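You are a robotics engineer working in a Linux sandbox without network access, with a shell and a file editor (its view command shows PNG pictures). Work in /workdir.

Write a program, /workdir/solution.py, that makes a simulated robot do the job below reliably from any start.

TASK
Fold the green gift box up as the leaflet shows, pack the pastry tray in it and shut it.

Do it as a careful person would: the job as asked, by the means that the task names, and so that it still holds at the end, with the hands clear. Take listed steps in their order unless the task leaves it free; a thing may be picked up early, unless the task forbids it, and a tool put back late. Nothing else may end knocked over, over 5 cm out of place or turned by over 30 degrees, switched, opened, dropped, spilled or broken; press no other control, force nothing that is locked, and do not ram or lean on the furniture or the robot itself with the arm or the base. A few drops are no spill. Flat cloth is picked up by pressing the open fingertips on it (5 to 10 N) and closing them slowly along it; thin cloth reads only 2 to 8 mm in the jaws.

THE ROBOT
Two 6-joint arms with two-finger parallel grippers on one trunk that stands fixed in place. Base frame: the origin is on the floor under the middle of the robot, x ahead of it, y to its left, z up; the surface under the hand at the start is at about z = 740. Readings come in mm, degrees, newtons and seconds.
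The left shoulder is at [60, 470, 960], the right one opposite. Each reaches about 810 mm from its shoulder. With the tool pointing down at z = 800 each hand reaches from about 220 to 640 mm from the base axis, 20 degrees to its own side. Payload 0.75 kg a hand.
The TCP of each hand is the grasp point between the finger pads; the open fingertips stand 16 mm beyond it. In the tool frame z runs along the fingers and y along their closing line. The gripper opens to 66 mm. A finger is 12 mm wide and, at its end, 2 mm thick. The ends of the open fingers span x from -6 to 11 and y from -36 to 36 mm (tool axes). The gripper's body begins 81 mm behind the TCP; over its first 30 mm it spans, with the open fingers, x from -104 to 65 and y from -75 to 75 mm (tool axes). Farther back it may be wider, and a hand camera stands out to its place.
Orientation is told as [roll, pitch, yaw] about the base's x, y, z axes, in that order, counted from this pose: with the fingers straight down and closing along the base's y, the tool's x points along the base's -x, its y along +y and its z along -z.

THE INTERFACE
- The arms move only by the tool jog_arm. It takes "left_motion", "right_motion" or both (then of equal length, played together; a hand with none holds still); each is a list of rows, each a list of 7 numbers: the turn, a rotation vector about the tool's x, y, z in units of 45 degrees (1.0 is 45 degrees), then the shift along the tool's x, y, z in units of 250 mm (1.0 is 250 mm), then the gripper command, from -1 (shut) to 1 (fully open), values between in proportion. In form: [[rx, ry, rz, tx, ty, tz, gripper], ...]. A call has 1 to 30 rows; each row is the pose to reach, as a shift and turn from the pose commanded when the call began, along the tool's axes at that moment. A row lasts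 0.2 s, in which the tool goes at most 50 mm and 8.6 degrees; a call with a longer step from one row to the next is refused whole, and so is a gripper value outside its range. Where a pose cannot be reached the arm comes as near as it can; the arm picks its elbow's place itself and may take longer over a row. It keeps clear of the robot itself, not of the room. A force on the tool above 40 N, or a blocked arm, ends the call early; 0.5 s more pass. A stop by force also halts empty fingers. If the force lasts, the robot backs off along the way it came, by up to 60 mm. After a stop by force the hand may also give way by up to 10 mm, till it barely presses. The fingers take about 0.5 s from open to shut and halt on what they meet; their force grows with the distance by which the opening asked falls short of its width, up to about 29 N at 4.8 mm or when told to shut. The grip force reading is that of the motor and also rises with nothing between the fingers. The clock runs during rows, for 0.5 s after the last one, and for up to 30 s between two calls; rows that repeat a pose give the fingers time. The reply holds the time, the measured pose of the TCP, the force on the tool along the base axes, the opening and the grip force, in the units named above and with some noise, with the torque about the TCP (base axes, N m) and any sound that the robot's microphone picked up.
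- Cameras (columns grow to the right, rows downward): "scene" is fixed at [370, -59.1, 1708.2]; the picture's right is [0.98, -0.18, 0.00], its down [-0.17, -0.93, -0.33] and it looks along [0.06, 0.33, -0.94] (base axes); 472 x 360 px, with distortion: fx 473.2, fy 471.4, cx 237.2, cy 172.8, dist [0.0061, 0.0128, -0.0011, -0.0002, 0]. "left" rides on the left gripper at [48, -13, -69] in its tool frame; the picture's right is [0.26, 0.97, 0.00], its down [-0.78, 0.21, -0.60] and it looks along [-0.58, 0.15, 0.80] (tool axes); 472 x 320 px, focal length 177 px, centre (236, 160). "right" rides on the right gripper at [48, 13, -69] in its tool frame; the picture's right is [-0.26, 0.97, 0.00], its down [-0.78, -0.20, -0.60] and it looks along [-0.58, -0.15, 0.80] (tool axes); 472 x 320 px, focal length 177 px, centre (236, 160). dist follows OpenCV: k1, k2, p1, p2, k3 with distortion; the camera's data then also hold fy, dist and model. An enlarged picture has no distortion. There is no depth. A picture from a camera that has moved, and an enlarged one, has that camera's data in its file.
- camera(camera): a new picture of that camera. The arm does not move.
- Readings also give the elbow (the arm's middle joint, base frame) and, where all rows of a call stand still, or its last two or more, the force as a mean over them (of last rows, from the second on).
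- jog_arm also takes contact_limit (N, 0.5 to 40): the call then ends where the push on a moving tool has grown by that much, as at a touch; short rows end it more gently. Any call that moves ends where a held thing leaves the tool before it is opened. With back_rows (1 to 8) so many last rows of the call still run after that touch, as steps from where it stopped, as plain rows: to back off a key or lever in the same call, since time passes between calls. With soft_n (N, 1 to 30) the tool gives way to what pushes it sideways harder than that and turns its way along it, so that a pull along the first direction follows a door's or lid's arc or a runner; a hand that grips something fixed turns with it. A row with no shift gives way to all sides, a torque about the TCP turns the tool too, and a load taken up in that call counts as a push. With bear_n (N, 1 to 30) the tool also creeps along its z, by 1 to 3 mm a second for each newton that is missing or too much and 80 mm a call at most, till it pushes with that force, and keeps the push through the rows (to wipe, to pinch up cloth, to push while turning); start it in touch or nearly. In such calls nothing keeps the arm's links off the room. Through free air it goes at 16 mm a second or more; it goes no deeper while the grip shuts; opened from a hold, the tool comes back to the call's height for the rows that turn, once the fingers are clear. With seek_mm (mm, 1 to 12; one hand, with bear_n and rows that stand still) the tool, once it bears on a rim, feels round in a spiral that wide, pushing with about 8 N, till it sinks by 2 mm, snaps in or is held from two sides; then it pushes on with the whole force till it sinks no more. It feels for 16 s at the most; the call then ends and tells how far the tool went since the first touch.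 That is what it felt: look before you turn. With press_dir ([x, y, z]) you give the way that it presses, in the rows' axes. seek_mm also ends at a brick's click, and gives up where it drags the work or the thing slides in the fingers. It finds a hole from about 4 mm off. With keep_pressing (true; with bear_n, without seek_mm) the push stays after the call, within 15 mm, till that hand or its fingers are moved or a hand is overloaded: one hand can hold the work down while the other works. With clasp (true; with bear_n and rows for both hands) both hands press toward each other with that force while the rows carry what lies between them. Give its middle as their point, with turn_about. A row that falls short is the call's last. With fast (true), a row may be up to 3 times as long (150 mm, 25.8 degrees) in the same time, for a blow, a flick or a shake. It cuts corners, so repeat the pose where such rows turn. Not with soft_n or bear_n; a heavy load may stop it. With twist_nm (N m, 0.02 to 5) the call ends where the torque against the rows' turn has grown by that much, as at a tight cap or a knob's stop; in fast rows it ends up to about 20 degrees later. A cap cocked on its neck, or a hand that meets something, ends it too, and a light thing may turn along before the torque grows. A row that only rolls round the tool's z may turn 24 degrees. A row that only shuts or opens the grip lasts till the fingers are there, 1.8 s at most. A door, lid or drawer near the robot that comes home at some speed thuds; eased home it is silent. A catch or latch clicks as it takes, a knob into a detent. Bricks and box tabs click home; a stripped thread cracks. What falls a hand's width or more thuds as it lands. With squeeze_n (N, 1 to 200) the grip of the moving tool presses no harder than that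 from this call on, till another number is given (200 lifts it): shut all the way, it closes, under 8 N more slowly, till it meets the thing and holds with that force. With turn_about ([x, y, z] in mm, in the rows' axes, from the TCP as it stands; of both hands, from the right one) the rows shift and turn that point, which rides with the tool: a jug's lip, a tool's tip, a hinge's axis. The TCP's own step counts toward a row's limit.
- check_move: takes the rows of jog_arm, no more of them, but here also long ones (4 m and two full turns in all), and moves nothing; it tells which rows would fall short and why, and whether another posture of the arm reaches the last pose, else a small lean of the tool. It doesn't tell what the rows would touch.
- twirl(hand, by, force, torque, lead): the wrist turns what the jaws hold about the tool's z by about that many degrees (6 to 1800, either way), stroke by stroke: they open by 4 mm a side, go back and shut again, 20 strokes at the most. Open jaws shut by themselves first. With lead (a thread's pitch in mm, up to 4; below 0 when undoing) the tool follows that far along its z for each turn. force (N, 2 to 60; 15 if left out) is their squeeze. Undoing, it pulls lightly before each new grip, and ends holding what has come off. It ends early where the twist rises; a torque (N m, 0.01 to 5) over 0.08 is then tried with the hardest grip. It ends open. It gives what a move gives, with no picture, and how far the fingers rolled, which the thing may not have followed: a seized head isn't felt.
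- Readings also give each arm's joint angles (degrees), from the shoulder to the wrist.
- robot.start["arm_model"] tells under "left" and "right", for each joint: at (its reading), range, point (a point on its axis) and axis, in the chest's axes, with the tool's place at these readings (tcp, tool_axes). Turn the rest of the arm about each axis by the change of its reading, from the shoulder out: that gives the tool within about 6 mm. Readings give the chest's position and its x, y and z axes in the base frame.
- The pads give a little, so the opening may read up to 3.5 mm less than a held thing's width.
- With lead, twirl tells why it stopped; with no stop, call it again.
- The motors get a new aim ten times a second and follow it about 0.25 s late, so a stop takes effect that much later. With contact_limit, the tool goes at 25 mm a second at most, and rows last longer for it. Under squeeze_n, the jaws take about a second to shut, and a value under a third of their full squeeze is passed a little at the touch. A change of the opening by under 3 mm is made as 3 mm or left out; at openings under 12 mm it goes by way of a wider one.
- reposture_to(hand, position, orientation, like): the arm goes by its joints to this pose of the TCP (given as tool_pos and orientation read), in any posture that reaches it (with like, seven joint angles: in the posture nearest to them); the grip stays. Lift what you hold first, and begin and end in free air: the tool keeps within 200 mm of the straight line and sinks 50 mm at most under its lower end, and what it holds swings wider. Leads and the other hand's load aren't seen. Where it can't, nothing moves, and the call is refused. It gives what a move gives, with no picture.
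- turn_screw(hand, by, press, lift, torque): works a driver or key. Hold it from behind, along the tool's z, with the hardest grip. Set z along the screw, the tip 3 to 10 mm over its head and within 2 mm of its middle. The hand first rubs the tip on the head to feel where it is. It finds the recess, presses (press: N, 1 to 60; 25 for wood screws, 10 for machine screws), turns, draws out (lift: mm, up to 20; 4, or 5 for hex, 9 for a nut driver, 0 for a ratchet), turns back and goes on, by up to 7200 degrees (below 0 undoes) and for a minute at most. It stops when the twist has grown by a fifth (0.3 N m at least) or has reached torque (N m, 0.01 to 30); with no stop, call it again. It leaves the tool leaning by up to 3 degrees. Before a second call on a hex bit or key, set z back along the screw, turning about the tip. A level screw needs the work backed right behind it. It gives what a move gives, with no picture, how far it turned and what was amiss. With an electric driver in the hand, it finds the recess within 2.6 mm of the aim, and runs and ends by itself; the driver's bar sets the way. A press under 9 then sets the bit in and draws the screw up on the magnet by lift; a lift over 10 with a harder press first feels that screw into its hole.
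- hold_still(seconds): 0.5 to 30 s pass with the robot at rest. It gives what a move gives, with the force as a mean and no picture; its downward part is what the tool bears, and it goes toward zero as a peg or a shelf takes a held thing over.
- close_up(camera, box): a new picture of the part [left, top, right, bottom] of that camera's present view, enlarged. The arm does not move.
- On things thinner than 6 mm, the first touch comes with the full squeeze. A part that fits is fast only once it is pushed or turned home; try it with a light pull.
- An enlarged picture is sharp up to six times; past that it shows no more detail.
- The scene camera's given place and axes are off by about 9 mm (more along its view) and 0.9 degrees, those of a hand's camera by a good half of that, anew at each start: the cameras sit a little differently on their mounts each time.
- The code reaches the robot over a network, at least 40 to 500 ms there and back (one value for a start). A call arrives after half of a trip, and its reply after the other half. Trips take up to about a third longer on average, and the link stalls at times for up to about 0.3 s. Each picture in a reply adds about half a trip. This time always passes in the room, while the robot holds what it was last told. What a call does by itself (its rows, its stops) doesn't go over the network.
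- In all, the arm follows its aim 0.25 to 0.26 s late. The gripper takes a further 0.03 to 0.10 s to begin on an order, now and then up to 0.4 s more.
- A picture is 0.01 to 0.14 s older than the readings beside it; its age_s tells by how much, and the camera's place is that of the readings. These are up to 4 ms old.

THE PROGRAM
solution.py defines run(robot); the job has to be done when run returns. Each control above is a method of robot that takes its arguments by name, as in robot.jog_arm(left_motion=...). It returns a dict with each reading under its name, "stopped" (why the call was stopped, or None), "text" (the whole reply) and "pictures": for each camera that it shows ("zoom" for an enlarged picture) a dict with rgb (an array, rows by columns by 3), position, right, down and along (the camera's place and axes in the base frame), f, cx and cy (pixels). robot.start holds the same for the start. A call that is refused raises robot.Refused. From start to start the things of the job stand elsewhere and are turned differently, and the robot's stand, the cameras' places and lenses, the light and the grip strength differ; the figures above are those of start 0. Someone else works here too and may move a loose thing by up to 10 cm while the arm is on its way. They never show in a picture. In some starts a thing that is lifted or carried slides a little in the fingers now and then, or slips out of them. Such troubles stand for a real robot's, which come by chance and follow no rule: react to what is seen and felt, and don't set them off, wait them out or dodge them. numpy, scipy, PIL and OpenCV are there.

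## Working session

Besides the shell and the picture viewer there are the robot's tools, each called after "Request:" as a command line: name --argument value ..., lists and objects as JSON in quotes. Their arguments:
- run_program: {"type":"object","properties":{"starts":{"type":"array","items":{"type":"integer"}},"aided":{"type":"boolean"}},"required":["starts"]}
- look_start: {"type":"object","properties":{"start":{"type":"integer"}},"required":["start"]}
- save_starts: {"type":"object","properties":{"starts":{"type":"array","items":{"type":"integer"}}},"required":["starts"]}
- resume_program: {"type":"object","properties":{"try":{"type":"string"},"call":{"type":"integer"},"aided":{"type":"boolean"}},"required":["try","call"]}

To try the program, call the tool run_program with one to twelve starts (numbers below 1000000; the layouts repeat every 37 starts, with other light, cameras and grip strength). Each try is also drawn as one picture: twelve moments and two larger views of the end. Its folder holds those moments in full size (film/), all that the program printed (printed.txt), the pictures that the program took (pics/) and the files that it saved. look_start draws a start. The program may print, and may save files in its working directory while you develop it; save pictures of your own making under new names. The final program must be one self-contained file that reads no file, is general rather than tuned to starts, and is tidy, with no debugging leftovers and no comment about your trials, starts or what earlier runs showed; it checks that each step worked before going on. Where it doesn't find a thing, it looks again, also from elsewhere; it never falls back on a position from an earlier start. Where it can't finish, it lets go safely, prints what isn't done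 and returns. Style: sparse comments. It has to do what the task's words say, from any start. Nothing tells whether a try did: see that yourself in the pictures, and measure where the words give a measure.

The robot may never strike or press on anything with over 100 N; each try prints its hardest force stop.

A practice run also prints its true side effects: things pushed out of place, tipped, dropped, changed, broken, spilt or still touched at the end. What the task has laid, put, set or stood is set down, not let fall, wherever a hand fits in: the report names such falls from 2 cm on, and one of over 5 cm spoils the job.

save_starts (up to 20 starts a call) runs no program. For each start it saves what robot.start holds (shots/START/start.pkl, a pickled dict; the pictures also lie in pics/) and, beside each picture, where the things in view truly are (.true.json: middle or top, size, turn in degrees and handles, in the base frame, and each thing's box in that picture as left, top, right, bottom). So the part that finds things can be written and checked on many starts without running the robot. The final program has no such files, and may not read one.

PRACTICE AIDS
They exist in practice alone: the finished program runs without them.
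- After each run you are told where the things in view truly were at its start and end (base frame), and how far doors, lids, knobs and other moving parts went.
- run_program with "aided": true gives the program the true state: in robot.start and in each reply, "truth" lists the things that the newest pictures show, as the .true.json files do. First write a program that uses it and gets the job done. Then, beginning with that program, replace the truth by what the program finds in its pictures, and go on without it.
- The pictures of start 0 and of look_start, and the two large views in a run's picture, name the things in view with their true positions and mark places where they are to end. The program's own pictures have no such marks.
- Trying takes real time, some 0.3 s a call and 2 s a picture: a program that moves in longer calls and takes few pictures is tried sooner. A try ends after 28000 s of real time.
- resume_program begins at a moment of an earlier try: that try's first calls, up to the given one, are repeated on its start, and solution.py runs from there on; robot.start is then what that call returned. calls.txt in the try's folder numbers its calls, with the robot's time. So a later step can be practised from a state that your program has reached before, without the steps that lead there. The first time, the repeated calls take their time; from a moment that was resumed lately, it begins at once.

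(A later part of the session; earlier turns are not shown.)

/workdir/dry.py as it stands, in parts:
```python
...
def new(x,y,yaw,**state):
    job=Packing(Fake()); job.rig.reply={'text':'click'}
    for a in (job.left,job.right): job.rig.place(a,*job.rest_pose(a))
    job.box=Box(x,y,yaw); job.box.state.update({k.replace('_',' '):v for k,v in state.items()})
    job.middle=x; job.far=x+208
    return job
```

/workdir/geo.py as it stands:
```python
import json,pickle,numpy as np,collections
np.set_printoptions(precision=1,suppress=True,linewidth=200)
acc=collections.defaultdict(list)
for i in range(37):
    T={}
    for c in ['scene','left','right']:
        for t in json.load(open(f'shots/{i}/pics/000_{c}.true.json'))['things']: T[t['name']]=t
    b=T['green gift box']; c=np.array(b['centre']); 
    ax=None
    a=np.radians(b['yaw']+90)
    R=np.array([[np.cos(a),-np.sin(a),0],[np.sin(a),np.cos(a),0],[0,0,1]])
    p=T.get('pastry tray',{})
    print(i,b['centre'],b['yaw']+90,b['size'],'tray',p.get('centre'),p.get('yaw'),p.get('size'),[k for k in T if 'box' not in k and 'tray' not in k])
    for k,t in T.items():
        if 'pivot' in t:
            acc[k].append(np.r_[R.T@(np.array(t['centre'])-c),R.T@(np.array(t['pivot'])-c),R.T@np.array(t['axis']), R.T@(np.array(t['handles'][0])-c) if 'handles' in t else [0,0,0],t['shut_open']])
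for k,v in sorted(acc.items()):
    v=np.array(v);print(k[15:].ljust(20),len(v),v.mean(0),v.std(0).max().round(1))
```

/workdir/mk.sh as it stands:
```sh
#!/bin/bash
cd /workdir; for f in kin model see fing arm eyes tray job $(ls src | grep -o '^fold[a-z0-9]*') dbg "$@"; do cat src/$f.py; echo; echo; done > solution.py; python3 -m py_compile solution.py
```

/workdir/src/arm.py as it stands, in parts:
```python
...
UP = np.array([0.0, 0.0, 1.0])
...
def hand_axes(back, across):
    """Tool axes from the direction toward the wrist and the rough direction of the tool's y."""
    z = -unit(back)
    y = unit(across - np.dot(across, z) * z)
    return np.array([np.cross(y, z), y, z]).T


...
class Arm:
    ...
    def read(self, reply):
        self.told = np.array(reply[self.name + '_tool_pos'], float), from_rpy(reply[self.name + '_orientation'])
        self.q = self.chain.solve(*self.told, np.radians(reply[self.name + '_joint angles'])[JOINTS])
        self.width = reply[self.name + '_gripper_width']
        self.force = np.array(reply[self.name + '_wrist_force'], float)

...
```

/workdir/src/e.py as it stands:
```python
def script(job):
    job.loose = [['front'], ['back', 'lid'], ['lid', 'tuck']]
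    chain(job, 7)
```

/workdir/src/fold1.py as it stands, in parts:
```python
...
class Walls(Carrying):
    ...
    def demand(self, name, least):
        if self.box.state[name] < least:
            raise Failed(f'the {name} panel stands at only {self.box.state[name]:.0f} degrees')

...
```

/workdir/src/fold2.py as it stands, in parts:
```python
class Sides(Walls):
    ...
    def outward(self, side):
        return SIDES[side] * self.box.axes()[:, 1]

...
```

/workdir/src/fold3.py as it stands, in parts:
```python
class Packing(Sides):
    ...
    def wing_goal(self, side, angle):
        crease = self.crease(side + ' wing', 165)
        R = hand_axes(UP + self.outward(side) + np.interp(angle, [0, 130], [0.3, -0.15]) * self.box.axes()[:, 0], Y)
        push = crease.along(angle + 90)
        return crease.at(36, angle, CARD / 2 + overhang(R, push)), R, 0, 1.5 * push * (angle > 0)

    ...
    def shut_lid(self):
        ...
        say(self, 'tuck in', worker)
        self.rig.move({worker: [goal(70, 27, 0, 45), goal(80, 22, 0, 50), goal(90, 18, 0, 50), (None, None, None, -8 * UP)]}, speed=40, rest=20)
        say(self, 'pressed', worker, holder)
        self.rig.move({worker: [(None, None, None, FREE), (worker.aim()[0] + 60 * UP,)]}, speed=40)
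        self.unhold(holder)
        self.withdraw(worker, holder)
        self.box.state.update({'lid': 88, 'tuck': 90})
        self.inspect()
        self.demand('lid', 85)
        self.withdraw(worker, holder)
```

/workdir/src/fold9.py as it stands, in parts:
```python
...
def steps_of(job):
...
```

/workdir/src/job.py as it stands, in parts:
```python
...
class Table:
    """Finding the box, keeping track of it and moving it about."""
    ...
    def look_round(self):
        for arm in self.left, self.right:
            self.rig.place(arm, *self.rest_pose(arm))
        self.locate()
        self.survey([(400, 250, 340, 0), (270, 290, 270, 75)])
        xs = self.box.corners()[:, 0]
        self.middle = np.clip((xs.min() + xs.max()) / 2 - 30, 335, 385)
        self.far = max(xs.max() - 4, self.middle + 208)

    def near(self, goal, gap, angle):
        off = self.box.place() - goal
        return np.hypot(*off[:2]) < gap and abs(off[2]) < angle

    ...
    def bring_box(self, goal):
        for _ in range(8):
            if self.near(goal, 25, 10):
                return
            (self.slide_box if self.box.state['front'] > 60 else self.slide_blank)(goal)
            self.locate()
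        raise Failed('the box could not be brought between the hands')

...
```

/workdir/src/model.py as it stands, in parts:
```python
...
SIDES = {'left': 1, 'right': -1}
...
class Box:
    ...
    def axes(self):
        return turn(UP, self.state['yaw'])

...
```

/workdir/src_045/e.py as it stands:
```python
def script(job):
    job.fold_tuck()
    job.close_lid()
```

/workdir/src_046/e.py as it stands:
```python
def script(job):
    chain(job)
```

View /workdir/runs/047_start10/film.png

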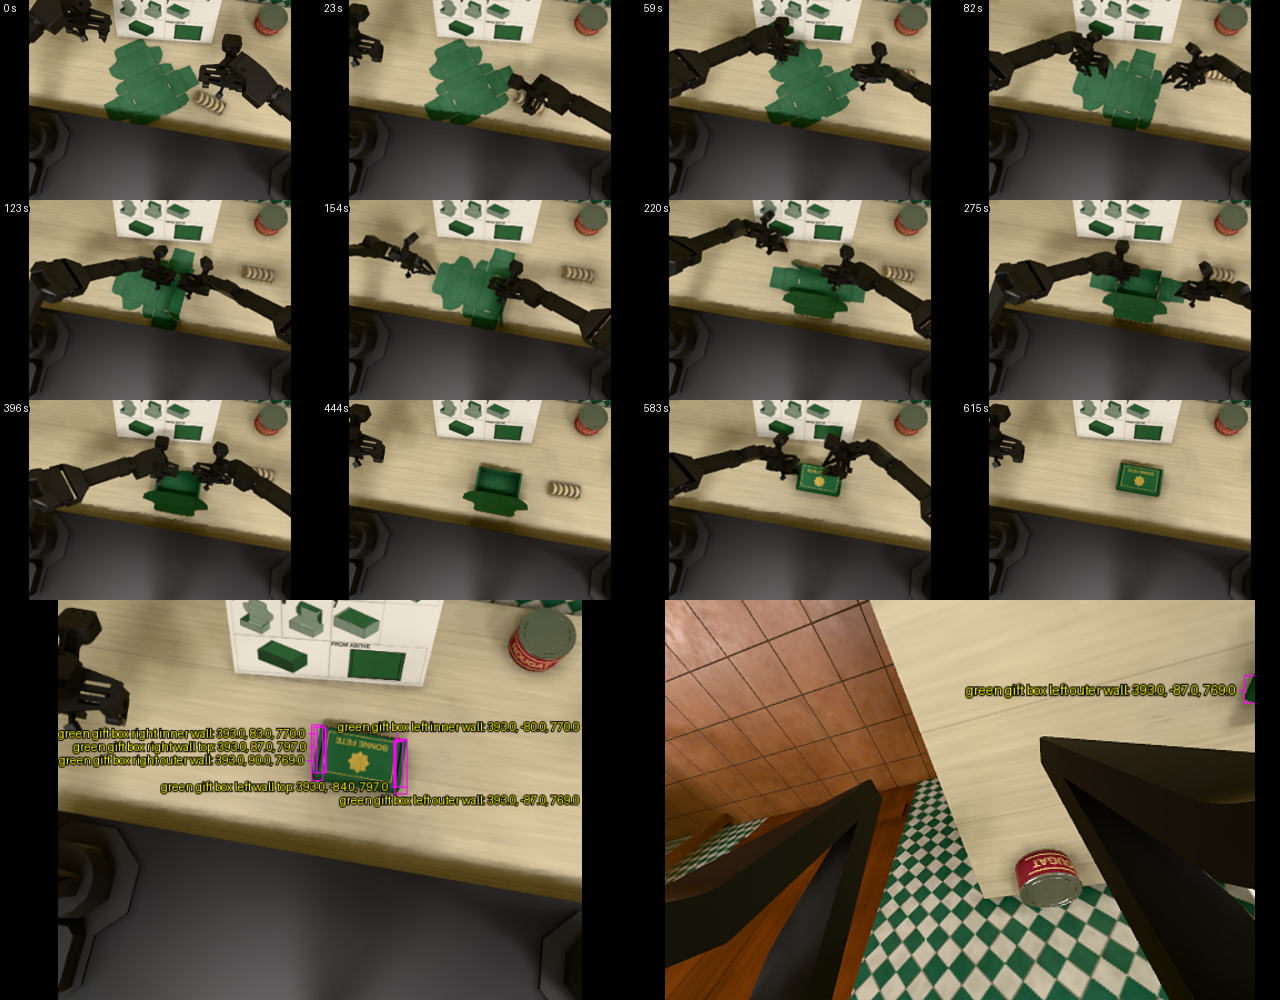

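```bash
cd /workdir && cat > d6.py <<'EOF'
from dry import *
import io,contextlib
Table.bring_box=lambda *a:None
def test(x,y,yaw,first,last,**st):
    job=new(x,y,yaw,**st); b=io.StringIO(); msg=''
    with contextlib.redirect_stdout(b):
        for k,(name,step) in enumerate(steps_of(job)):
            if first<=k<=last and k not in (9,10):
                if k==7: job.box.state['back']=82
                if k==8: job.box.state['back']=88
                try: step()
                except Failed as e: msg+=f' [{k} {e}]'
    import re
    t=b.getvalue()
    f=lambda p:[int(v) for v in re.findall(p,t)]
    print(x,y,yaw,'q4',min(f(r'q4 (-?\d+)')),'reach',max(f(r'reach (\d+)')),'lim',min(f(r'lim (-?\d+)')),'hands',min(f(r'hands (-?\d+)')),msg)
if sys.argv[1]=='a':
  for x in (325,340,380,395):
    for y,yaw in ((-15,82),(-15,98),(15,82),(15,98)): test(x,y,yaw,3,4)
else:
  for x in (355,400,410):
    for y,yaw in ((-20,170),(-20,190),(20,170),(20,190)): test(x,y,yaw,5,14,front=88,back=86,lid=-38,left_front_ear=-30,right_front_ear=-30,left_back_ear=-34,right_back_ear=-34)
EOF
(python3 d6.py a > /tmp/a.txt &  python3 d6.py b > /tmp/b.txt; wait); cat /tmp/a.txt /tmp/b.txt
```

```text
325 -15 82 q4 14 reach 532 lim 14 hands 3 
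325 -15 98 q4 11 reach 515 lim 17 hands 3 
325 15 82 q4 18 reach 559 lim 9 hands 3 
325 15 98 q4 18 reach 542 lim 12 hands 3  [4 the left hand cannot reach [289. 269. 790.]]
340 -15 82 q4 15 reach 542 lim 12 hands 3 
340 -15 98 q4 12 reach 520 lim 16 hands 3 
340 15 82 q4 20 reach 565 lim 7 hands 3 
340 15 98 q4 16 reach 548 lim 11 hands 3 
380 -15 82 q4 20 reach 558 lim 9 hands 3 
380 -15 98 q4 15 reach 538 lim 13 hands 3 
380 15 82 q4 24 reach 584 lim 1 hands 3 
380 15 98 q4 19 reach 564 lim 7 hands 3 
395 -15 82 q4 22 reach 566 lim 7 hands 3 
395 -15 98 q4 17 reach 545 lim 12 hands 3 
395 15 82 q4 26 reach 591 lim -2 hands 3 
395 15 98 q4 21 reach 571 lim 5 hands 3 
355 -20 170 q4 12 reach 529 lim 16 hands -19  [11 the right hand cannot reach [ 239. -154.  861.]]
355 -20 190 q4 16 reach 543 lim 16 hands 20  [12 the left hand cannot reach [239. 114. 861.]]
355 20 170 q4 13 reach 518 lim 19 hands -20  [11 the right hand cannot reach [ 239. -114.  861.]]
355 20 190 q4 12 reach 568 lim 10 hands 20  [12 the left hand cannot reach [239. 154. 861.]]
400 -20 170 q4 17 reach 557 lim 8 hands -19  [11 the right hand cannot reach [ 284. -154.  861.]]
400 -20 190 q4 15 reach 579 lim 8 hands 20  [12 the left hand cannot reach [284. 114. 861.]]
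400 20 170 q4 15 reach 544 lim 12 hands -20  [11 the right hand cannot reach [ 284. -114.  861.]]
400 20 190 q4 17 reach 603 lim -6 hands 20  [12 the left hand cannot reach [284. 154. 861.]]
410 -20 170 q4 18 reach 566 lim 6 hands -19  [11 the right hand cannot reach [ 294. -154.  861.]]
410 -20 190 q4 15 reach 587 lim 5 hands 20  [12 the left hand cannot reach [294. 114. 861.]]
410 20 170 q4 15 reach 550 lim 10 hands -19  [11 the right hand cannot reach [ 294. -114.  861.]]
410 20 190 q4 18 reach 595 lim -37 hands 20  [12 the left hand cannot reach [294. 154. 861.]]
```

```bash
cd /workdir && python3 - <<'EOF'
def sub(f, a, b):
    s=open('src/'+f).read(); assert s.count(a)==1,(f,a,s.count(a)); open('src/'+f,'w').write(s.replace(a,b))
sub('fold3.py',"""        R = hand_axes(UP + self.outward(side) + np.interp(angle, [0, 130], [0.3, -0.15]) * self.box.axes()[:, 0], Y)""",
"""        R = hand_axes(UP - SIDES[side] * Y + np.interp(angle, [0, 130], [-0.27, 0.15]) * X, Y)""")
sub('job.py',"""- 30, 335, 385)""","""- 30, 345, 372)""")
sub('job.py',"""        for _ in range(8):
            if self.near(goal, 25, 10):
                return
""","""        for attempt in range(10):
            slack = 0.6 if self.retries and not attempt else 1 if attempt < 4 else 1.4
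            if self.near(goal, 20 * slack, 7 * slack):
                return
""")
sub('fold3.py',"""        self.demand('lid', 85)
""","""        self.demand('lid', 81)
        self.demand('tuck', 78)
""")
EOF
sed -i 's/for x in (355,400,410)/for x in (360,398)/; s/((-20,170),(-20,190),(20,170),(20,190))/((-15,173),(-15,187),(15,173),(15,187))/' d6.py; python3 d6.py b
```

```text
360 -15 173 q4 14 reach 526 lim 18 hands 20 
360 -15 187 q4 17 reach 540 lim 16 hands 20 
360 15 173 q4 17 reach 518 lim 18 hands 20 
360 15 187 q4 14 reach 559 lim 12 hands 20 
398 -15 173 q4 19 reach 549 lim 12 hands 20 
398 -15 187 q4 19 reach 571 lim 10 hands 20 
398 15 173 q4 19 reach 545 lim 13 hands 20 
398 15 187 q4 19 reach 589 lim 4 hands 20 
```

```bash
cd /workdir && printf 'def script(job):\n    chain(job)\n' > src/e.py && ./mk.sh e && python3 geo.py | head -45
```

```text
0 [371.0, 242.0, 741.0] -26.0 [176.0, 103.0, 3.0] tray [541.0, -13.0, 754.0] -152.0 [130.0, 55.0, 28.0] []
1 [421.0, 142.0, 741.0] 0.0 [176.0, 103.0, 3.0] tray [415.0, -128.0, 754.0] 23.0 [130.0, 55.0, 28.0] []
2 [409.0, 219.0, 741.0] 63.0 [176.0, 103.0, 3.0] tray [494.0, -111.0, 754.0] -156.0 [130.0, 55.0, 28.0] []
3 [316.0, 35.0, 741.0] -5.0 [176.0, 103.0, 3.0] tray [406.0, -260.0, 754.0] -105.0 [130.0, 55.0, 28.0] []
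4 [357.0, 260.0, 741.0] -3.0 [176.0, 103.0, 3.0] tray [525.0, -12.0, 754.0] 36.0 [130.0, 55.0, 28.0] []
5 [323.0, 24.0, 741.0] 8.0 [176.0, 103.0, 3.0] tray [472.0, -222.0, 754.0] -6.0 [130.0, 55.0, 28.0] []
6 [357.0, 84.0, 741.0] 14.0 [176.0, 103.0, 3.0] tray [325.0, -267.0, 754.0] 63.0 [130.0, 55.0, 28.0] []
7 [364.0, 275.0, 741.0] -28.0 [176.0, 103.0, 3.0] tray [412.0, -41.0, 754.0] 122.0 [130.0, 55.0, 28.0] []
8 [294.0, 171.0, 741.0] 17.0 [176.0, 103.0, 3.0] tray [430.0, -82.0, 754.0] 155.0 [130.0, 55.0, 28.0] []
9 [243.0, 219.0, 741.0] -4.0 [176.0, 103.0, 3.0] tray [486.0, -86.0, 754.0] -147.0 [130.0, 55.0, 28.0] []
10 [319.0, 105.0, 741.0] 35.0 [176.0, 103.0, 3.0] tray [324.0, -139.0, 754.0] -107.0 [130.0, 55.0, 28.0] []
11 [305.0, 100.0, 741.0] 0.0 [176.0, 103.0, 3.0] tray [467.0, -104.0, 754.0] -23.0 [130.0, 55.0, 28.0] []
12 [379.0, 117.0, 741.0] 20.0 [176.0, 103.0, 3.0] tray [512.0, -239.0, 754.0] 4.0 [130.0, 55.0, 28.0] []
13 [342.0, 78.0, 741.0] 55.0 [176.0, 103.0, 3.0] tray [420.0, -227.0, 754.0] -52.0 [130.0, 55.0, 28.0] []
14 [362.0, -15.0, 741.0] -31.0 [176.0, 103.0, 3.0] tray [243.0, -284.0, 754.0] -112.0 [130.0, 55.0, 28.0] []
15 [329.0, 72.0, 741.0] -21.0 [176.0, 103.0, 3.0] tray [352.0, -213.0, 754.0] -22.0 [130.0, 55.0, 28.0] []
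16 [334.0, 278.0, 741.0] -33.0 [176.0, 103.0, 3.0] tray [353.0, -138.0, 754.0] 175.0 [130.0, 55.0, 28.0] []
17 [363.0, 20.0, 741.0] 20.0 [176.0, 103.0, 3.0] tray [307.0, -222.0, 754.0] 55.0 [130.0, 55.0, 28.0] []
18 [312.0, 271.0, 741.0] -3.0 [176.0, 103.0, 3.0] tray [484.0, -54.0, 754.0] 67.0 [130.0, 55.0, 28.0] []
19 [307.0, 149.0, 741.0] 3.0 [176.0, 103.0, 3.0] tray [421.0, -134.0, 754.0] 47.0 [130.0, 55.0, 28.0] []
20 [321.0, 134.0, 741.0] 20.0 [176.0, 103.0, 3.0] tray [259.0, -122.0, 754.0] 137.0 [130.0, 55.0, 28.0] []
21 [355.0, 25.0, 741.0] 44.0 [176.0, 103.0, 3.0] tray [369.0, -268.0, 754.0] -15.0 [130.0, 55.0, 28.0] []
22 [342.0, 95.0, 741.0] 4.0 [176.0, 103.0, 3.0] tray [588.0, -165.0, 754.0] 53.0 [130.0, 55.0, 28.0] []
23 [395.0, 115.0, 741.0] 93.0 [176.0, 103.0, 3.0] tray [408.0, -86.0, 754.0] -151.0 [130.0, 55.0, 28.0] []
24 [292.0, 196.0, 741.0] 21.0 [176.0, 103.0, 3.0] tray [241.0, -246.0, 754.0] 7.0 [130.0, 55.0, 28.0] ['nougat tin', 'leaflet']
25 [338.0, 94.0, 741.0] 13.0 [176.0, 103.0, 3.0] tray [386.0, -208.0, 754.0] 76.0 [130.0, 55.0, 28.0] []
26 [340.0, 36.0, 741.0] 27.0 [176.0, 103.0, 3.0] tray [312.0, -214.0, 754.0] -165.0 [130.0, 55.0, 28.0] []
27 [401.0, 152.0, 741.0] 5.0 [176.0, 103.0, 3.0] tray [465.0, -148.0, 754.0] -170.0 [130.0, 55.0, 28.0] []
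28 [439.0, 219.0, 741.0] 31.0 [176.0, 103.0, 3.0] tray [509.0, -134.0, 754.0] -32.0 [130.0, 55.0, 28.0] []
29 [393.0, 230.0, 741.0] 0.0 [176.0, 103.0, 3.0] tray [456.0, -162.0, 754.0] -38.0 [130.0, 55.0, 28.0] []
30 [324.0, 154.0, 741.0] -5.0 [176.0, 103.0, 3.0] tray [306.0, -162.0, 754.0] -125.0 [130.0, 55.0, 28.0] []
31 [282.0, 145.0, 741.0] -17.0 [176.0, 103.0, 3.0] tray [340.0, -120.0, 754.0] -104.0 [130.0, 55.0, 28.0] []
32 [279.0, 143.0, 741.0] -22.0 [176.0, 103.0, 3.0] tray [355.0, -94.0, 754.0] -111.0 [130.0, 55.0, 28.0] []
33 [326.0, 189.0, 741.0] 6.0 [176.0, 103.0, 3.0] tray [393.0, -46.0, 754.0] -175.0 [130.0, 55.0, 28.0] []
34 [396.0, 278.0, 741.0] -19.0 [176.0, 103.0, 3.0] tray [426.0, -73.0, 754.0] -142.0 [130.0, 55.0, 28.0] []
35 [334.0, 82.0, 741.0] 17.0 [176.0, 103.0, 3.0] tray [467.0, -248.0, 754.0] 74.0 [130.0, 55.0, 28.0] []
36 [260.0, 96.0, 741.0] -1.0 [176.0, 103.0, 3.0] tray [406.0, -191.0, 754.0] -135.0 [130.0, 55.0, 28.0] []
back wall            36 [79.2  0.   0.  51.5  0.   0.   0.  -1.   0.   0.   0.   0.  90.   0. ] 0.6
front wall           26 [-78.7   0.    0.  -51.5   0.1   0.   -0.    1.    0.    0.    0.    0.   90.    0. ] 0.5
left back ear        35 [ 77.6 107.4   0.   79.7  84.9   0.    1.    0.    0.   73.8 124.4   0.   90.    0. ] 0.7
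left front ear       30 [-77.7 107.3   0.  -79.9  84.9   0.    1.    0.    0.  -73.9 124.4   0.   90.    0. ] 0.8
left inner wall      34 [ -0.1 176.9   0.   -0.1 150.1   0.    1.    0.    0.   -0.1 196.2   0.   90.    0. ] 1.1
left lid wing        29 [156.9  96.9   0.  154.8  77.    0.    1.    0.    0.  167.5 115.    0.   90.    0. ] 1.0
left outer wall      37 [  0.  116.    0.   -0.1  88.3   0.    1.    0.    0.    0.    0.    0.   90.    0. ] 0.7
left wall top        37 [  0.  146.9   0.   -0.  143.3   0.    1.    0.    0.    0.    0.    0.   90.    0. ] 0.8
```

Request:
run_program --starts '[0,9,14,23]' --aided true

```text
start 0: the program ran to its end; ended at 739 s after 367 calls; force stops 0; side effects: none; picture: runs/048_start0/film.png
truly, at the start (base frame, mm): green gift box middle [371.0, 242.0, 741.0], turned -116.0 degrees; pastry tray middle [541.0, -13.0, 754.0], turned -152.0 degrees; green gift box inside top [375.0, 240.0, 743.0], turned -116.0 degrees; green gift box right inner wall middle [294.0, 83.0, 741.0], turned to -0.0 degrees (shut 90.0, open 0.0); green gift box right back ear middle [394.0, 112.0, 741.0], turned to 0.0 degrees (shut 90.0, open 0.0); green gift box right wall top middle [307.0, 110.0, 741.0], turned to -0.0 degrees (shut 90.0, open 0.0); green gift box right lid wing middle [470.0, 86.0, 741.0], turned to 0.0 degrees (shut 90.0, open 0.0); green gift box right outer wall middle [321.0, 137.0, 741.0], turned to -0.0 degrees (shut 90.0, open 0.0); green gift box left front ear middle [348.0, 372.0, 741.0], turned to -0.0 degrees (shut 90.0, open 0.0); green gift box left outer wall middle [422.0, 346.0, 741.0], turned to -0.0 degrees (shut 90.0, open 0.0); green gift box left wall top middle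 [435.0, 374.0, 741.0], turned to -0.0 degrees (shut 90.0, open 0.0); green gift box right front ear middle [255.0, 179.0, 741.0], turned to -0.0 degrees (shut 90.0, open 0.0); green gift box left inner wall middle [448.0, 401.0, 741.0], turned to -0.0 degrees (shut 90.0, open 0.0); green gift box front wall middle [300.0, 276.0, 741.0], turned to 0.0 degrees (shut 90.0, open 0.0); green gift box back wall middle [443.0, 207.0, 741.0], turned to -0.0 degrees (shut 90.0, open 0.0); green gift box lid middle [512.0, 174.0, 741.0], turned to -0.0 degrees (shut 90.0, open 0.0)
truly, at the end (base frame, mm): green gift box middle [395.0, 13.0, 741.0], turned 91.0 degrees; green gift box right wall top middle [393.0, 98.0, 796.0], turned to 94.6 degrees (shut 90.0, open 0.0); green gift box right outer wall middle [393.0, 101.0, 769.0], turned to 89.5 degrees (shut 90.0, open 0.0); green gift box left wall top middle [396.0, -72.0, 796.0], turned to 93.4 degrees (shut 90.0, open 0.0); green gift box right inner wall middle [393.0, 94.0, 769.0], turned to 84.6 degrees (shut 90.0, open 0.0); green gift box right lid wing middle [393.0, 90.0, 774.0], turned to 89.7 degrees (shut 90.0, open 0.0); green gift box right front ear middle [423.0, 98.0, 768.0], turned to 89.4 degrees (shut 90.0, open 0.0); green gift box left outer wall middle [396.0, -76.0, 769.0], turned to 89.5 degrees (shut 90.0, open 0.0); green gift box left inner wall middle [396.0, -69.0, 769.0], turned to 85.9 degrees (shut 90.0, open 0.0); green gift box left lid wing middle [395.0, -64.0, 774.0], turned to 91.6 degrees (shut 90.0, open 0.0)
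truly, parts that move: green gift box right inner wall turns from 90 (shut) to 0 (open) degrees: -0 at the start, -0.2 to 107.5 on the way, 84.6 at the end; green gift box right back ear turns from 90 (shut) to 0 (open) degrees: 0 at the start, -68.7 to 90 on the way, 89.4 at the end; green gift box right wall top turns from 90 (shut) to 0 (open) degrees: -0 at the start, -0.2 to 99.2 on the way, 94.6 at the end; green gift box right lid wing turns from 90 (shut) to 0 (open) degrees: 0 at the start, 0 to 153.6 on the way, 89.7 at the end; green gift box right outer wall turns from 90 (shut) to 0 (open) degrees: -0 at the start, -0.1 to 90.4 on the way, 89.5 at the end; green gift box left front ear turns from 90 (shut) to 0 (open) degrees: -0 at the start, -38.8 to 157.7 on the way, 89.4 at the end; green gift box left outer wall turns from 90 (shut) to 0 (open) degrees: -0 at the start, -0.1 to 90.4 on the way, 89.5 at the end; green gift box left wall top turns from 90 (shut) to 0 (open) degrees: -0 at the start, -0.1 to 97.6 on the way, 93.4 at the end
Trying again: the box is not as it was expected
Trying again: the tray is no longer under the hand

start 9: the program ran to its end; ended at 442 s after 264 calls; force stops 4, the hardest at 40 N; side effects: none; picture: runs/048_start9/film.png
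truly, at the start (base frame, mm): green gift box middle [243.0, 219.0, 741.0], turned -94.0 degrees; pastry tray middle [486.0, -86.0, 754.0], turned -147.0 degrees; green gift box inside top [247.0, 219.0, 743.0], turned -94.0 degrees; green gift box right inner wall middle [232.0, 43.0, 741.0], turned to -0.0 degrees (shut 90.0, open 0.0); green gift box right wall top middle [234.0, 73.0, 741.0], turned to -0.0 degrees (shut 90.0, open 0.0); green gift box right back ear middle [314.0, 107.0, 741.0], turned to 0.0 degrees (shut 90.0, open 0.0); green gift box right outer wall middle [236.0, 104.0, 741.0], turned to -0.0 degrees (shut 90.0, open 0.0); green gift box right lid wing middle [394.0, 113.0, 741.0], turned to 0.0 degrees (shut 90.0, open 0.0); green gift box left back ear middle [328.0, 321.0, 741.0], turned to 0.0 degrees (shut 90.0, open 0.0); green gift box left lid wing middle [406.0, 306.0, 741.0], turned to 0.0 degrees (shut 90.0, open 0.0); green gift box back wall middle [322.0, 214.0, 741.0], turned to -0.0 degrees (shut 90.0, open 0.0); green gift box left wall top middle [253.0, 366.0, 741.0], turned to -0.0 degrees (shut 90.0, open 0.0); green gift box left inner wall middle [255.0, 396.0, 741.0], turned to -0.0 degrees (shut 90.0, open 0.0); green gift box left outer wall middle [251.0, 335.0, 741.0], turned to -0.0 degrees (shut 90.0, open 0.0); green gift box lid middle [400.0, 209.0, 741.0], turned to -0.0 degrees (shut 90.0, open 0.0); green gift box front wall middle [165.0, 224.0, 741.0], turned to 0.0 degrees (shut 90.0, open 0.0)
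truly, at the end (base frame, mm): green gift box middle [347.0, -13.0, 741.0], turned -1.0 degrees; pastry tray middle [476.0, -333.0, 754.0], turned -90.0 degrees; green gift box inside top [347.0, -9.0, 743.0], turned -1.0 degrees; green gift box tuck flap middle [350.0, 128.0, 887.0], turned to 4.0 degrees (shut 90.0, open 0.0); green gift box lid middle [349.0, 78.0, 832.0], turned to -37.8 degrees (shut 90.0, open 0.0); green gift box left lid wing middle [252.0, 81.0, 833.0], turned to 0.2 degrees (shut 90.0, open 0.0); leaflet middle [660.0, 272.0, 873.0], turned -87.0 degrees; green gift box right lid wing middle [446.0, 76.0, 833.0], turned to 0.3 degrees (shut 90.0, open 0.0); green gift box front wall middle [345.0, -69.0, 768.0], turned to 81.4 degrees (shut 90.0, open 0.0); green gift box left front ear middle [240.0, -75.0, 766.0], turned to -23.7 degrees (shut 90.0, open 0.0); green gift box right front ear middle [451.0, -80.0, 766.0], turned to -22.8 degrees (shut 90.0, open 0.0); green gift box back wall middle [348.0, 41.0, 769.0], turned to 84.2 degrees (shut 90.0, open 0.0); green gift box left back ear middle [242.0, 50.0, 767.0], turned to -17.7 degrees (shut 90.0, open 0.0)
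truly, parts that move: green gift box right inner wall turns from 90 (shut) to 0 (open) degrees: -0 at the start, -0 to 0.4 on the way, 0.1 at the end; green gift box right wall top turns from 90 (shut) to 0 (open) degrees: -0 at the start, -0.3 to 0.6 on the way, -0.1 at the end; green gift box right back ear turns from 90 (shut) to 0 (open) degrees: 0 at the start, -37.7 to 0.4 on the way, -17.7 at the end; green gift box right outer wall turns from 90 (shut) to 0 (open) degrees: -0 at the start, -0 to 0.1 on the way, 0.1 at the end; green gift box right lid wing turns from 90 (shut) to 0 (open) degrees: 0 at the start, 0 to 0.3 on the way, 0.3 at the end; green gift box left back ear turns from 90 (shut) to 0 (open) degrees: 0 at the start, -37.7 to 0.3 on the way, -17.7 at the end; green gift box left lid wing turns from 90 (shut) to 0 (open) degrees: 0 at the start, 0 to 0.2 on the way, 0.2 at the end; green gift box back wall turns from 90 (shut) to 0 (open) degrees: -0 at the start, -0 to 149.1 on the way, 84.2 at the end
Trying again: stopped in row 3 (left hand): the force on the tool passed its limit at 40 N (the readings are from after the stop) (hand on the other arm); the commanded pose is now the measured one
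Trying again: the box is not as it was expected
Trying again: stopped in row 3 (left hand): the force on the tool passed its limit at 40 N (the readings are from after the stop) (hand on the other arm); the commanded pose is now the measured one
Trying again: stopped in row 3 (left hand): the force on the tool passed its limit at 40 N (the readings are from after the stop) (hand on the other arm); the commanded pose is now the measured one
Trying again: stopped in row 3 (left hand): the force on the tool passed its limit at 40 N (the readings are from after the stop) (hand on the other arm); the commanded pose is now the measured one

start 14: the program ran to its end; ended at 108 s after 85 calls; force stops 0; side effects: none; picture: runs/048_start14/film.png
truly, at the start (base frame, mm): green gift box middle [362.0, -15.0, 741.0], turned -121.0 degrees; pastry tray middle [243.0, -284.0, 754.0], turned -112.0 degrees; green gift box inside top [365.0, -17.0, 743.0], turned -121.0 degrees; green gift box right lid wing middle [446.0, -179.0, 741.0], turned to 0.0 degrees (shut 90.0, open 0.0); green gift box right back ear middle [373.0, -147.0, 741.0], turned to 0.0 degrees (shut 90.0, open 0.0); green gift box right inner wall middle [271.0, -167.0, 741.0], turned to -0.0 degrees (shut 90.0, open 0.0); green gift box front wall middle [294.0, 26.0, 741.0], turned to 0.0 degrees (shut 90.0, open 0.0); green gift box left front ear middle [350.0, 117.0, 741.0], turned to -0.0 degrees (shut 90.0, open 0.0); green gift box right wall top middle [286.0, -141.0, 741.0], turned to -0.0 degrees (shut 90.0, open 0.0); green gift box right outer wall middle [302.0, -114.0, 741.0], turned to -0.0 degrees (shut 90.0, open 0.0); green gift box right front ear middle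 [240.0, -67.0, 741.0], turned to -0.0 degrees (shut 90.0, open 0.0); green gift box left outer wall middle [421.0, 85.0, 741.0], turned to -0.0 degrees (shut 90.0, open 0.0); green gift box left wall top middle [437.0, 111.0, 741.0], turned to -0.0 degrees (shut 90.0, open 0.0); green gift box tuck flap middle [559.0, -133.0, 741.0], turned to -0.0 degrees (shut 90.0, open 0.0); green gift box lid middle [496.0, -95.0, 741.0], turned to -0.0 degrees (shut 90.0, open 0.0); green gift box left inner wall middle [452.0, 137.0, 741.0], turned to -0.0 degrees (shut 90.0, open 0.0)
truly, at the end (base frame, mm): green gift box middle [362.0, -15.0, 741.0], turned -121.0 degrees; pastry tray middle [243.0, -284.0, 754.0], turned -112.0 degrees; green gift box inside top [365.0, -17.0, 743.0], turned -121.0 degrees; green gift box right inner wall middle [271.0, -167.0, 741.0], turned to -0.0 degrees (shut 90.0, open 0.0); green gift box right lid wing middle [446.0, -179.0, 741.0], turned to 0.0 degrees (shut 90.0, open 0.0); green gift box right back ear middle [373.0, -147.0, 741.0], turned to 0.0 degrees (shut 90.0, open 0.0); green gift box right wall top middle [286.0, -141.0, 741.0], turned to -0.0 degrees (shut 90.0, open 0.0); green gift box right outer wall middle [302.0, -114.0, 741.0], turned to -0.0 degrees (shut 90.0, open 0.0); green gift box left front ear middle [350.0, 117.0, 741.0], turned to -0.0 degrees (shut 90.0, open 0.0); green gift box left inner wall middle [452.0, 137.0, 741.0], turned to -0.0 degrees (shut 90.0, open 0.0); green gift box left wall top middle [437.0, 111.0, 741.0], turned to -0.0 degrees (shut 90.0, open 0.0); green gift box left outer wall middle [421.0, 85.0, 741.0], turned to -0.0 degrees (shut 90.0, open 0.0); green gift box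 lid middle [496.0, -95.0, 741.0], turned to -0.0 degrees (shut 90.0, open 0.0); green gift box tuck flap middle [559.0, -133.0, 741.0], turned to -0.0 degrees (shut 90.0, open 0.0); green gift box right front ear middle [240.0, -67.0, 741.0], turned to -0.0 degrees (shut 90.0, open 0.0); nougat tin middle [730.0, -450.0, 770.0], turned -115.0 degrees
truly, parts that move: green gift box right lid wing turns from 90 (shut) to 0 (open) degrees: 0 at the start, 0 to 0 on the way, 0 at the end; green gift box right back ear turns from 90 (shut) to 0 (open) degrees: 0 at the start, 0 to 0 on the way, 0 at the end; green gift box right inner wall turns from 90 (shut) to 0 (open) degrees: -0 at the start, -0 to -0 on the way, -0 at the end; green gift box front wall turns from 90 (shut) to 0 (open) degrees: 0 at the start, 0 to 0 on the way, 0 at the end; green gift box left front ear turns from 90 (shut) to 0 (open) degrees: -0 at the start, -0 to -0 on the way, -0 at the end; green gift box right wall top turns from 90 (shut) to 0 (open) degrees: -0 at the start, -0 to -0 on the way, -0 at the end; green gift box right outer wall turns from 90 (shut) to 0 (open) degrees: -0 at the start, -0 to -0 on the way, -0 at the end; green gift box right front ear turns from 90 (shut) to 0 (open) degrees: -0 at the start, -0 to -0 on the way, -0 at the end
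Trying again: a pose was out of reach
Trying again: a pose was out of reach
Trying again: a pose was out of reach
Trying again: a pose was out of reach
Trying again: a pose was out of reach

start 23: the program ran to its end; ended at 388 s after 266 calls; force stops 5, the hardest at 40 N; side effects: none; picture: runs/048_start23/film.png
truly, at the start (base frame, mm): green gift box middle [395.0, 115.0, 741.0], turned 3.0 degrees; pastry tray middle [408.0, -86.0, 754.0], turned -151.0 degrees; green gift box inside top [395.0, 119.0, 743.0], turned 3.0 degrees; green gift box lid middle [388.0, 271.0, 741.0], turned to -0.0 degrees (shut 90.0, open 0.0); green gift box right lid wing middle [485.0, 276.0, 741.0], turned to 0.0 degrees (shut 90.0, open 0.0); green gift box back wall middle [391.0, 194.0, 741.0], turned to -0.0 degrees (shut 90.0, open 0.0); green gift box tuck flap middle [385.0, 345.0, 741.0], turned to -0.0 degrees (shut 90.0, open 0.0); green gift box right back ear middle [499.0, 197.0, 741.0], turned to 0.0 degrees (shut 90.0, open 0.0); green gift box left lid wing middle [291.0, 267.0, 741.0], turned to 0.0 degrees (shut 90.0, open 0.0); green gift box left back ear middle [284.0, 188.0, 741.0], turned to 0.0 degrees (shut 90.0, open 0.0); green gift box right outer wall middle [511.0, 120.0, 741.0], turned to -0.0 degrees (shut 90.0, open 0.0); green gift box right wall top middle [542.0, 122.0, 741.0], turned to -0.0 degrees (shut 90.0, open 0.0); green gift box left front ear middle [291.0, 33.0, 741.0], turned to -0.0 degrees (shut 90.0, open 0.0); green gift box left outer wall middle [279.0, 110.0, 741.0], turned to -0.0 degrees (shut 90.0, open 0.0); green gift box right inner wall middle [572.0, 123.0, 741.0], turned to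 -0.0 degrees (shut 90.0, open 0.0); green gift box left wall top middle [248.0, 108.0, 741.0], turned to -0.0 degrees (shut 90.0, open 0.0)
truly, at the end (base frame, mm): green gift box middle [375.0, -13.0, 741.0], turned -2.0 degrees; pastry tray middle [479.0, -330.0, 754.0], turned -91.0 degrees; green gift box inside top [375.0, -9.0, 743.0], turned -2.0 degrees; green gift box tuck flap middle [379.0, 126.0, 886.0], turned to 3.8 degrees (shut 90.0, open 0.0); green gift box left lid wing middle [281.0, 79.0, 833.0], turned to 0.1 degrees (shut 90.0, open 0.0); green gift box lid middle [378.0, 76.0, 832.0], turned to -40.7 degrees (shut 90.0, open 0.0); green gift box right lid wing middle [475.0, 73.0, 833.0], turned to 0.1 degrees (shut 90.0, open 0.0); green gift box front wall middle [373.0, -70.0, 768.0], turned to 79.9 degrees (shut 90.0, open 0.0); green gift box left front ear middle [267.0, -74.0, 766.0], turned to -22.0 degrees (shut 90.0, open 0.0); green gift box right front ear middle [478.0, -81.0, 766.0], turned to -21.1 degrees (shut 90.0, open 0.0); green gift box left back ear middle [272.0, 53.0, 767.0], turned to -27.9 degrees (shut 90.0, open 0.0); green gift box back wall middle [377.0, 40.0, 769.0], turned to 86.6 degrees (shut 90.0, open 0.0)
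truly, parts that move: green gift box lid turns from 90 (shut) to 0 (open) degrees: -0 at the start, -81.5 to 9.7 on the way, -40.7 at the end; green gift box right lid wing turns from 90 (shut) to 0 (open) degrees: 0 at the start, 0 to 0.1 on the way, 0.1 at the end; green gift box back wall turns from 90 (shut) to 0 (open) degrees: -0 at the start, -0 to 153.7 on the way, 86.6 at the end; green gift box tuck flap turns from 90 (shut) to 0 (open) degrees: -0 at the start, -5.2 to 31.4 on the way, 3.8 at the end; green gift box right back ear turns from 90 (shut) to 0 (open) degrees: 0 at the start, -55 to 0.1 on the way, -27.9 at the end; green gift box left lid wing turns from 90 (shut) to 0 (open) degrees: 0 at the start, 0 to 0.1 on the way, 0.1 at the end; green gift box left back ear turns from 90 (shut) to 0 (open) degrees: 0 at the start, -55 to 0.1 on the way, -27.9 at the end; green gift box right outer wall turns from 90 (shut) to 0 (open) degrees: -0 at the start, -0.1 to 0.2 on the way, 0.1 at the end
Trying again: stopped in row 3 (left hand): the force on the tool passed its limit at 40 N (the readings are from after the stop) (hand on the other arm); the commanded pose is now the measured one
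Trying again: stopped in row 2 (left hand): the force on the tool passed its limit at 40 N (the readings are from after the stop) (hand on the other arm); the commanded pose is now the measured one
Trying again: stopped in row 3 (left hand): the force on the tool passed its limit at 40 N (the readings are from after the stop) (hand on the other arm); the commanded pose is now the measured one
Trying again: stopped in row 3 (left hand): the force on the tool passed its limit at 40 N (the readings are from after the stop) (hand on the other arm); the commanded pose is now the measured one
Trying again: stopped in row 2 (left hand): the force on the tool passed its limit at 40 N (the readings are from after the stop) (hand on the other arm); the commanded pose is now the measured one
```

```bash
cd /workdir && ./sm 4
```

```text
048_start0: [5 the box is not as it was expected] [10 the tray is no longer under the hand] DONE
048_start14: [1 a pose was out of reach] [1 a pose was out of reach] [1 a pose was out of reach] [1 a pose was out of reach] [1 a pose was out of reach] GAVE UP
048_start23: [4 stopped in row 3 (left hand): the force on the tool passed i] [4 stopped in row 2 (left hand): the force on the tool passed i] [4 stopped in row 3 (left hand): the force on the tool passed i] [4 stopped in row 3 (left hand): the force on the tool passed i] [4 stopped in row 2 (left hand): the force on the tool passed i] GAVE UP
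048_start9: [4 stopped in row 3 (left hand): the force on the tool passed i] [4 the box is not as it was expected] [4 stopped in row 3 (left hand): the force on the tool passed i] [4 stopped in row 3 (left hand): the force on the tool passed i] [4 stopped in row 3 (left hand): the force on the tool passed i] GAVE UP
```

```bash
cd /workdir && ./lg 048_start9 130 260 | cut -c1-190 | head -32; ./lg 048_start23 100 200 | cut -c1-190 | head -22; ./lg 048_start14 | cut -c1-220 | head -14; ./lg 048_start0 190 340 | cut -c1-190 | head -32
```

```text
== runs/048_start9
131 pried r[-65 -30 34] e[-4 -2 -7 ] F[-13 2 -4] w66 | 348,11 y87 F=32
134 look 366 0.88 | 348,11 y87 F=10 | est 351,14 y87 F=7
148 held 155 155 r[-12 -28 22] e[0 -0 0 ] F[-8 3 10] w0 | 349,11 y87 RFe=-53 LFe=-53 F=153
151 look 397 0.79 | 349,11 y87 RFe=-26 LFe=-26 | est 352,14 y87 LFe=-28 RFe=-27
## 4 raise the back wall t=156
157 look 426 0.88 | 349,11 y87 LFe=-26 | est 352,14 y87 LFe=-28 RFe=-27
162 holding r[150 4 5] e[0 4 0 ] F[3 -1 12] w0 | 349,10 y87
166 bearing l[221 -0 5] e[-1 -0 -0] F[13 7 8] w66 | 349,10 y87
168 pried l[211 -1 34] e[1 -1 -1] F[10 1 -4] w66 | 348,9 y87 tuck=36
176 look 427 0.96 | 349,10 y87 RFe=-26 LFe=-26 tuck=13 | est 351,12 y87 tuck=12 LFe=-28 RFe=-27
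180 holding r[-12 -2 2] e[-1 -2 -0] F[6 -4 12] w0 | 348,9 y87 RFe=-26 LFe=-26 F=80 tuck=13
180 look 316 0.86 | 348,9 y87 RFe=-26 LFe=-26 F=80 tuck=13 | est 351,12 y87 tuck=14 LFe=-28 RFe=-27
186 tuck pinched l[214 0 67] e[-3 0 0] F[-5 -2 1] w2 | 348,9 y87 RFe=-26 LFe=-26 F=80 B=13 lid=9 tuck=17
193 look 323 0.71 | 348,8 y86 RFe=-26 LFe=-26 F=80 B=33 tuck=9 | est 351,11 y86 B=32 lid=2 tuck=9 LFe=-28 RFe=-27
198 pinched l[166 -2 79 ] e[-1 -2 1] F[2 5 4] w2 | 348,8 y86 RFe=-26 LFe=-26 F=80 B=33 tuck=7
 !! stopped in row 3 (left hand): the force on the tool passed its limit at 40 N (the readings []
 ** FAILED stopped in row 3 (left hand): the force on the tool passed its limit at 40 N (the readings are from after the stop) (hand on the other arm); the comma
223 located | 354,-9 y86 RFe=-24 LFe=-24 LBe=-11 F=80 B=80 lid=-34 tuck=4 | est 356,-5 y86 B=32 lid=2 tuck=9 LFe=-28 RFe=-27
228 look 572 0.83 | 354,-9 y86 RFe=-24 RBe=-11 LFe=-24 LBe=-11 F=80 B=80 lid=-34 tuck=4 | est 357,-5 y86 F=81 B=67 lid=-15 tuck=5 LFe=-12 LBe=2 RFe=-25 RBe=4
237 look 277 0.71 | 354,-9 y86 RFe=-24 LFe=-24 LBe=-11 F=80 B=80 lid=-34 tuck=4 | est 357,-6 y86 F=81 B=67 lid=-15 tuck=5 LFe=-12 LBe=2 RFe=-25 RBe=4
243 turned r[-50 49 38] e[-0 -4 2] F[7 -5 -1] w3 | 346,-4 y89 RFe=-24 RBe=-11 LFe=-24 LBe=-11 B=77 lid=-35 tuck=4
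248 located | 346,-4 y89 RBe=-11 LBe=-11 B=77 lid=-35 tuck=4 | est 348,-0 y89 F=81 B=67 lid=-15 tuck=5 LFe=-12 LBe=2 RFe=-25 RBe=4
253 look 193 0.50 | 346,-4 y89 RFe=-24 RBe=-11 LFe=-24 LBe=-11 B=77 lid=-35 tuck=4 | est 348,-0 y89 F=81 B=67 lid=-15 tuck=5 LFe=-12 LBe=2 RFe=-25 RBe=4
 ** FAILED the box is not as it was expected
== runs/048_start23
110 held 156 156 r[-9 -27 23] e[3 0 1] F[-7 4 10] w0 | 372,6 y93 RFe=-50 LFe=-50 F=152
113 look 424 0.86 | 372,6 y93 RFe=-25 LFe=-25 | est 374,4 y92 LFe=-25 RFe=-27
## 4 raise the back wall t=116
118 look 351 0.82 | 372,5 y93 LFe=-25 | est 374,4 y92 LFe=-25 RFe=-27
122 holding r[153 5 5] e[3 5 0] F[9 -5 11] w0 | 372,4 y93
125 bearing l[220 1 6] e[-2 1 0 ] F[10 4 4] w66 | 372,4 y93
127 pried l[212 -0 31] e[3 -0 -3] F[11 1 -5] w66 | 371,3 y92 tuck=31
134 look 512 0.90 | 371,3 y92 RFe=-25 LFe=-25 tuck=10 | est 374,2 y92 tuck=12 LFe=-25 RFe=-27
137 holding r[-11 -1 2] e[-0 -1 -0] F[4 -4 11] w0 | 371,3 y92 RFe=-25 LFe=-25 F=80 tuck=10
137 look 381 0.88 | 371,3 y92 RFe=-25 LFe=-25 F=80 tuck=10 | est 373,1 y92 tuck=12 LFe=-25 RFe=-27
142 tuck pinched l[214 -1 68] e[-2 -1 0] F[-5 -3 1] w2 | 371,3 y92 RFe=-25 LFe=-25 F=80 B=13 lid=10 tuck=16
149 look 385 0.80 | 371,2 y92 RFe=-25 LFe=-25 F=80 B=32 tuck=6 | est 373,1 y91 B=33 tuck=6 LFe=-25 RFe=-27
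153 pinched l[166 -0 78] e[-1 -0 1] F[3 6 2] w2 | 371,2 y92 RFe=-25 LFe=-25 F=80 B=33 tuck=6
 !! stopped in row 3 (left hand): the force on the tool passed its limit at 40 N (the readings []
 ** FAILED stopped in row 3 (left hand): the force on the tool passed its limit at 40 N (the readings are from after the stop) (hand on the other arm); the comma
176 located | 376,-13 y91 RFe=-22 LFe=-22 LBe=-20 F=80 B=82 lid=-37 tuck=3 | est 379,-13 y91 B=33 tuck=6 LFe=-25 RFe=-27
180 look 976 0.93 | 376,-13 y91 RFe=-22 RBe=-20 LFe=-22 LBe=-20 F=80 B=82 lid=-37 tuck=3 | est 378,-13 y91 F=80 B=83 lid=-39 tuck=5 LFe=-23 RFe=-23
188 look 429 0.89 | 376,-13 y91 RFe=-22 LFe=-22 LBe=-20 F=80 B=82 lid=-37 tuck=3 | est 378,-13 y91 F=80 B=83 lid=-39 tuck=5 LFe=-23 RFe=-23
193 turned r[-38 57 39] e[0 -1 3] F[-11 6 2] w2 | 365,0 y89 RFe=-22 RBe=-20 LFe=-22 LBe=-20 B=80 lid=-37 tuck=3
198 located | 365,0 y89 RBe=-20 LBe=-20 B=80 lid=-37 tuck=3 | est 367,4 y89 F=80 B=83 lid=-39 tuck=5 LFe=-23 RFe=-23
== runs/048_start14
## 0 find the box t=0
 3 located | 362,-15 y-31 | est 387,-29 y-31 
 6 survey | 362,-15 y-31 | est 385,-26 y-31 
 n 3 4 misfit 11.189209695711572
 11 survey | 362,-15 y-31 | est 362,-16 y-31 
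 n 6 8 misfit 2.4406287377864992
## 1 clear the tray away t=12
 tray [240 -285 248] 0.6721263
 tray [240 -284 249] 0.71227735
 tray [239 -285 248] 0.7021414
 !! ["right hand out of reach, : row 1 (row 1: the arm would meet the robot's body; short by 7 mm and 0 degrees)"]
 ** FAILED a pose was out of reach
 34 located | 362,-15 y-31 | est 361,-17 y-31 
== runs/048_start0
192 look 445 0.96 | 378,17 y90 RFe=-18 LFe=-18 F=87 tuck=12 | est 378,11 y88 F=86 tuck=12 LFe=-30 RFe=-19
197 holding r[-14 -1 2 ] e[-3 -1 -1] F[-3 2 14] w0 | 378,16 y90 RFe=-18 LFe=-18 F=79 tuck=12
197 look 325 0.83 | 378,16 y90 RFe=-18 LFe=-18 F=79 tuck=12 | est 378,11 y88 F=86 tuck=15 LFe=-30 RFe=-19
204 tuck pinched l[212 0 69] e[-4 0 2] F[-5 -4 1] w2 | 377,17 y90 RFe=-18 LFe=-18 F=79 B=14 lid=10 tuck=16
212 look 292 0.64 | 377,17 y90 RFe=-18 LFe=-18 F=79 B=33 tuck=7 | est 378,11 y88 F=86 B=32 lid=4 LFe=-30 RFe=-19
217 pinched l[165 -1 82] e[-0 -1 1] F[3 7 4] w2 | 377,17 y90 RFe=-18 LFe=-18 F=79 B=34 tuck=7
233 held 178 158 l[24 -1 102] e[0 -1 15] F[18 11 26] w2 | 378,15 y89 RFe=-18 RBe=-69 LFe=-18 LBe=-69 F=79 B=158 lid=-86 tuck=2
240 look 316 0.71 | 378,15 y89 RFe=-18 RBe=-38 LFe=-18 LBe=-38 F=79 lid=-39 tuck=2 | est 379,9 y88 F=79 B=86 lid=-32 LFe=-30 LBe=-37 RFe=-19 RBe=-37
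## 5 fold the right ears t=249
252 look 284 0.82 | 379,17 y89 RFe=-18 LFe=-18 LBe=-38 F=79 lid=-39 tuck=2 | est 380,11 y88 F=79 B=86 lid=-32 LFe=-30 LBe=-37 RFe=-19 RBe=-37
261 turned r[-53 -54 40] e[1 -2 4] F[-12 11 1] w2 | box 381,11,743 y180 t2 RFe=-18 RBe=-38 LFe=-18 LBe=-38 B=86 lid=-40
267 located | 381,11 y180 RFe=-18 RBe=-38 LFe=-18 LBe=-38 tuck=2 | est 376,6 y177 F=79 B=86 lid=-32 LFe=-30 LBe=-37 RFe=-19 RBe=-37
272 look 168 0.52 | 381,11 y180 RFe=-18 LFe=-18 LBe=-38 F=87 B=86 lid=-41 tuck=2 | est 376,6 y177 F=79 B=86 lid=-32 LFe=-30 LBe=-37 RFe=-19 RBe=-37
 ** FAILED the box is not as it was expected
287 located | 381,11 y180 RFe=-18 LFe=-18 LBe=-38 tuck=2 | est 375,6 y177 F=79 B=86 lid=-32 LFe=-30 LBe=-37 RFe=-19 RBe=-37
292 look 735 0.82 | 381,11 y180 RFe=-18 LFe=-18 LBe=-38 lid=-41 tuck=2 | est 381,4 y179 F=87 B=85 lid=-38 LFe=-28 LBe=-20 RFe=-19 RBe=-37
301 look 344 0.80 | 381,11 y180 RFe=-18 LFe=-18 LBe=-38 F=87 B=86 lid=-41 tuck=2 | est 381,5 y179 F=87 B=85 lid=-38 LFe=-28 LBe=-20 RFe=-19 RBe=-37
307 holding r[-10 39 1] e[1 -0 -1] F[-5 -5 11] w0 | 381,11 y180 RFe=-18 LFe=-18 LBe=-38 F=87 B=86 lid=-41
315 swept l[-28 -53 14] e[-1 2 4 ] F[7 -6 4] w0 | 381,11 y180 RFe=153 LFe=-18 LBe=-38 F=81 B=86 lid=-41
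327 swept l[28 -52 12] e[0 2 2] F[7 -6 3] w0 | 381,11 y180 RFe=101 LFe=-18 LBe=-38 F=87 B=83 lid=-41
329 look 290 0.80 | 381,11 y180 RFe=78 LFe=-18 LBe=-38 F=83 B=82 lid=-41 | est 381,5 y179 F=83 B=82 lid=-39 LFe=-28 LBe=-20 RFe=85 RBe=85
## 6 fold the left ears t=334
336 look 258 0.78 | 381,10 y180 RFe=78 RBe=85 LFe=-18 F=83 B=82 lid=-41 | est 381,4 y179 F=83 B=82 lid=-39 LFe=-28 LBe=-20 RFe=85 RBe=85
```

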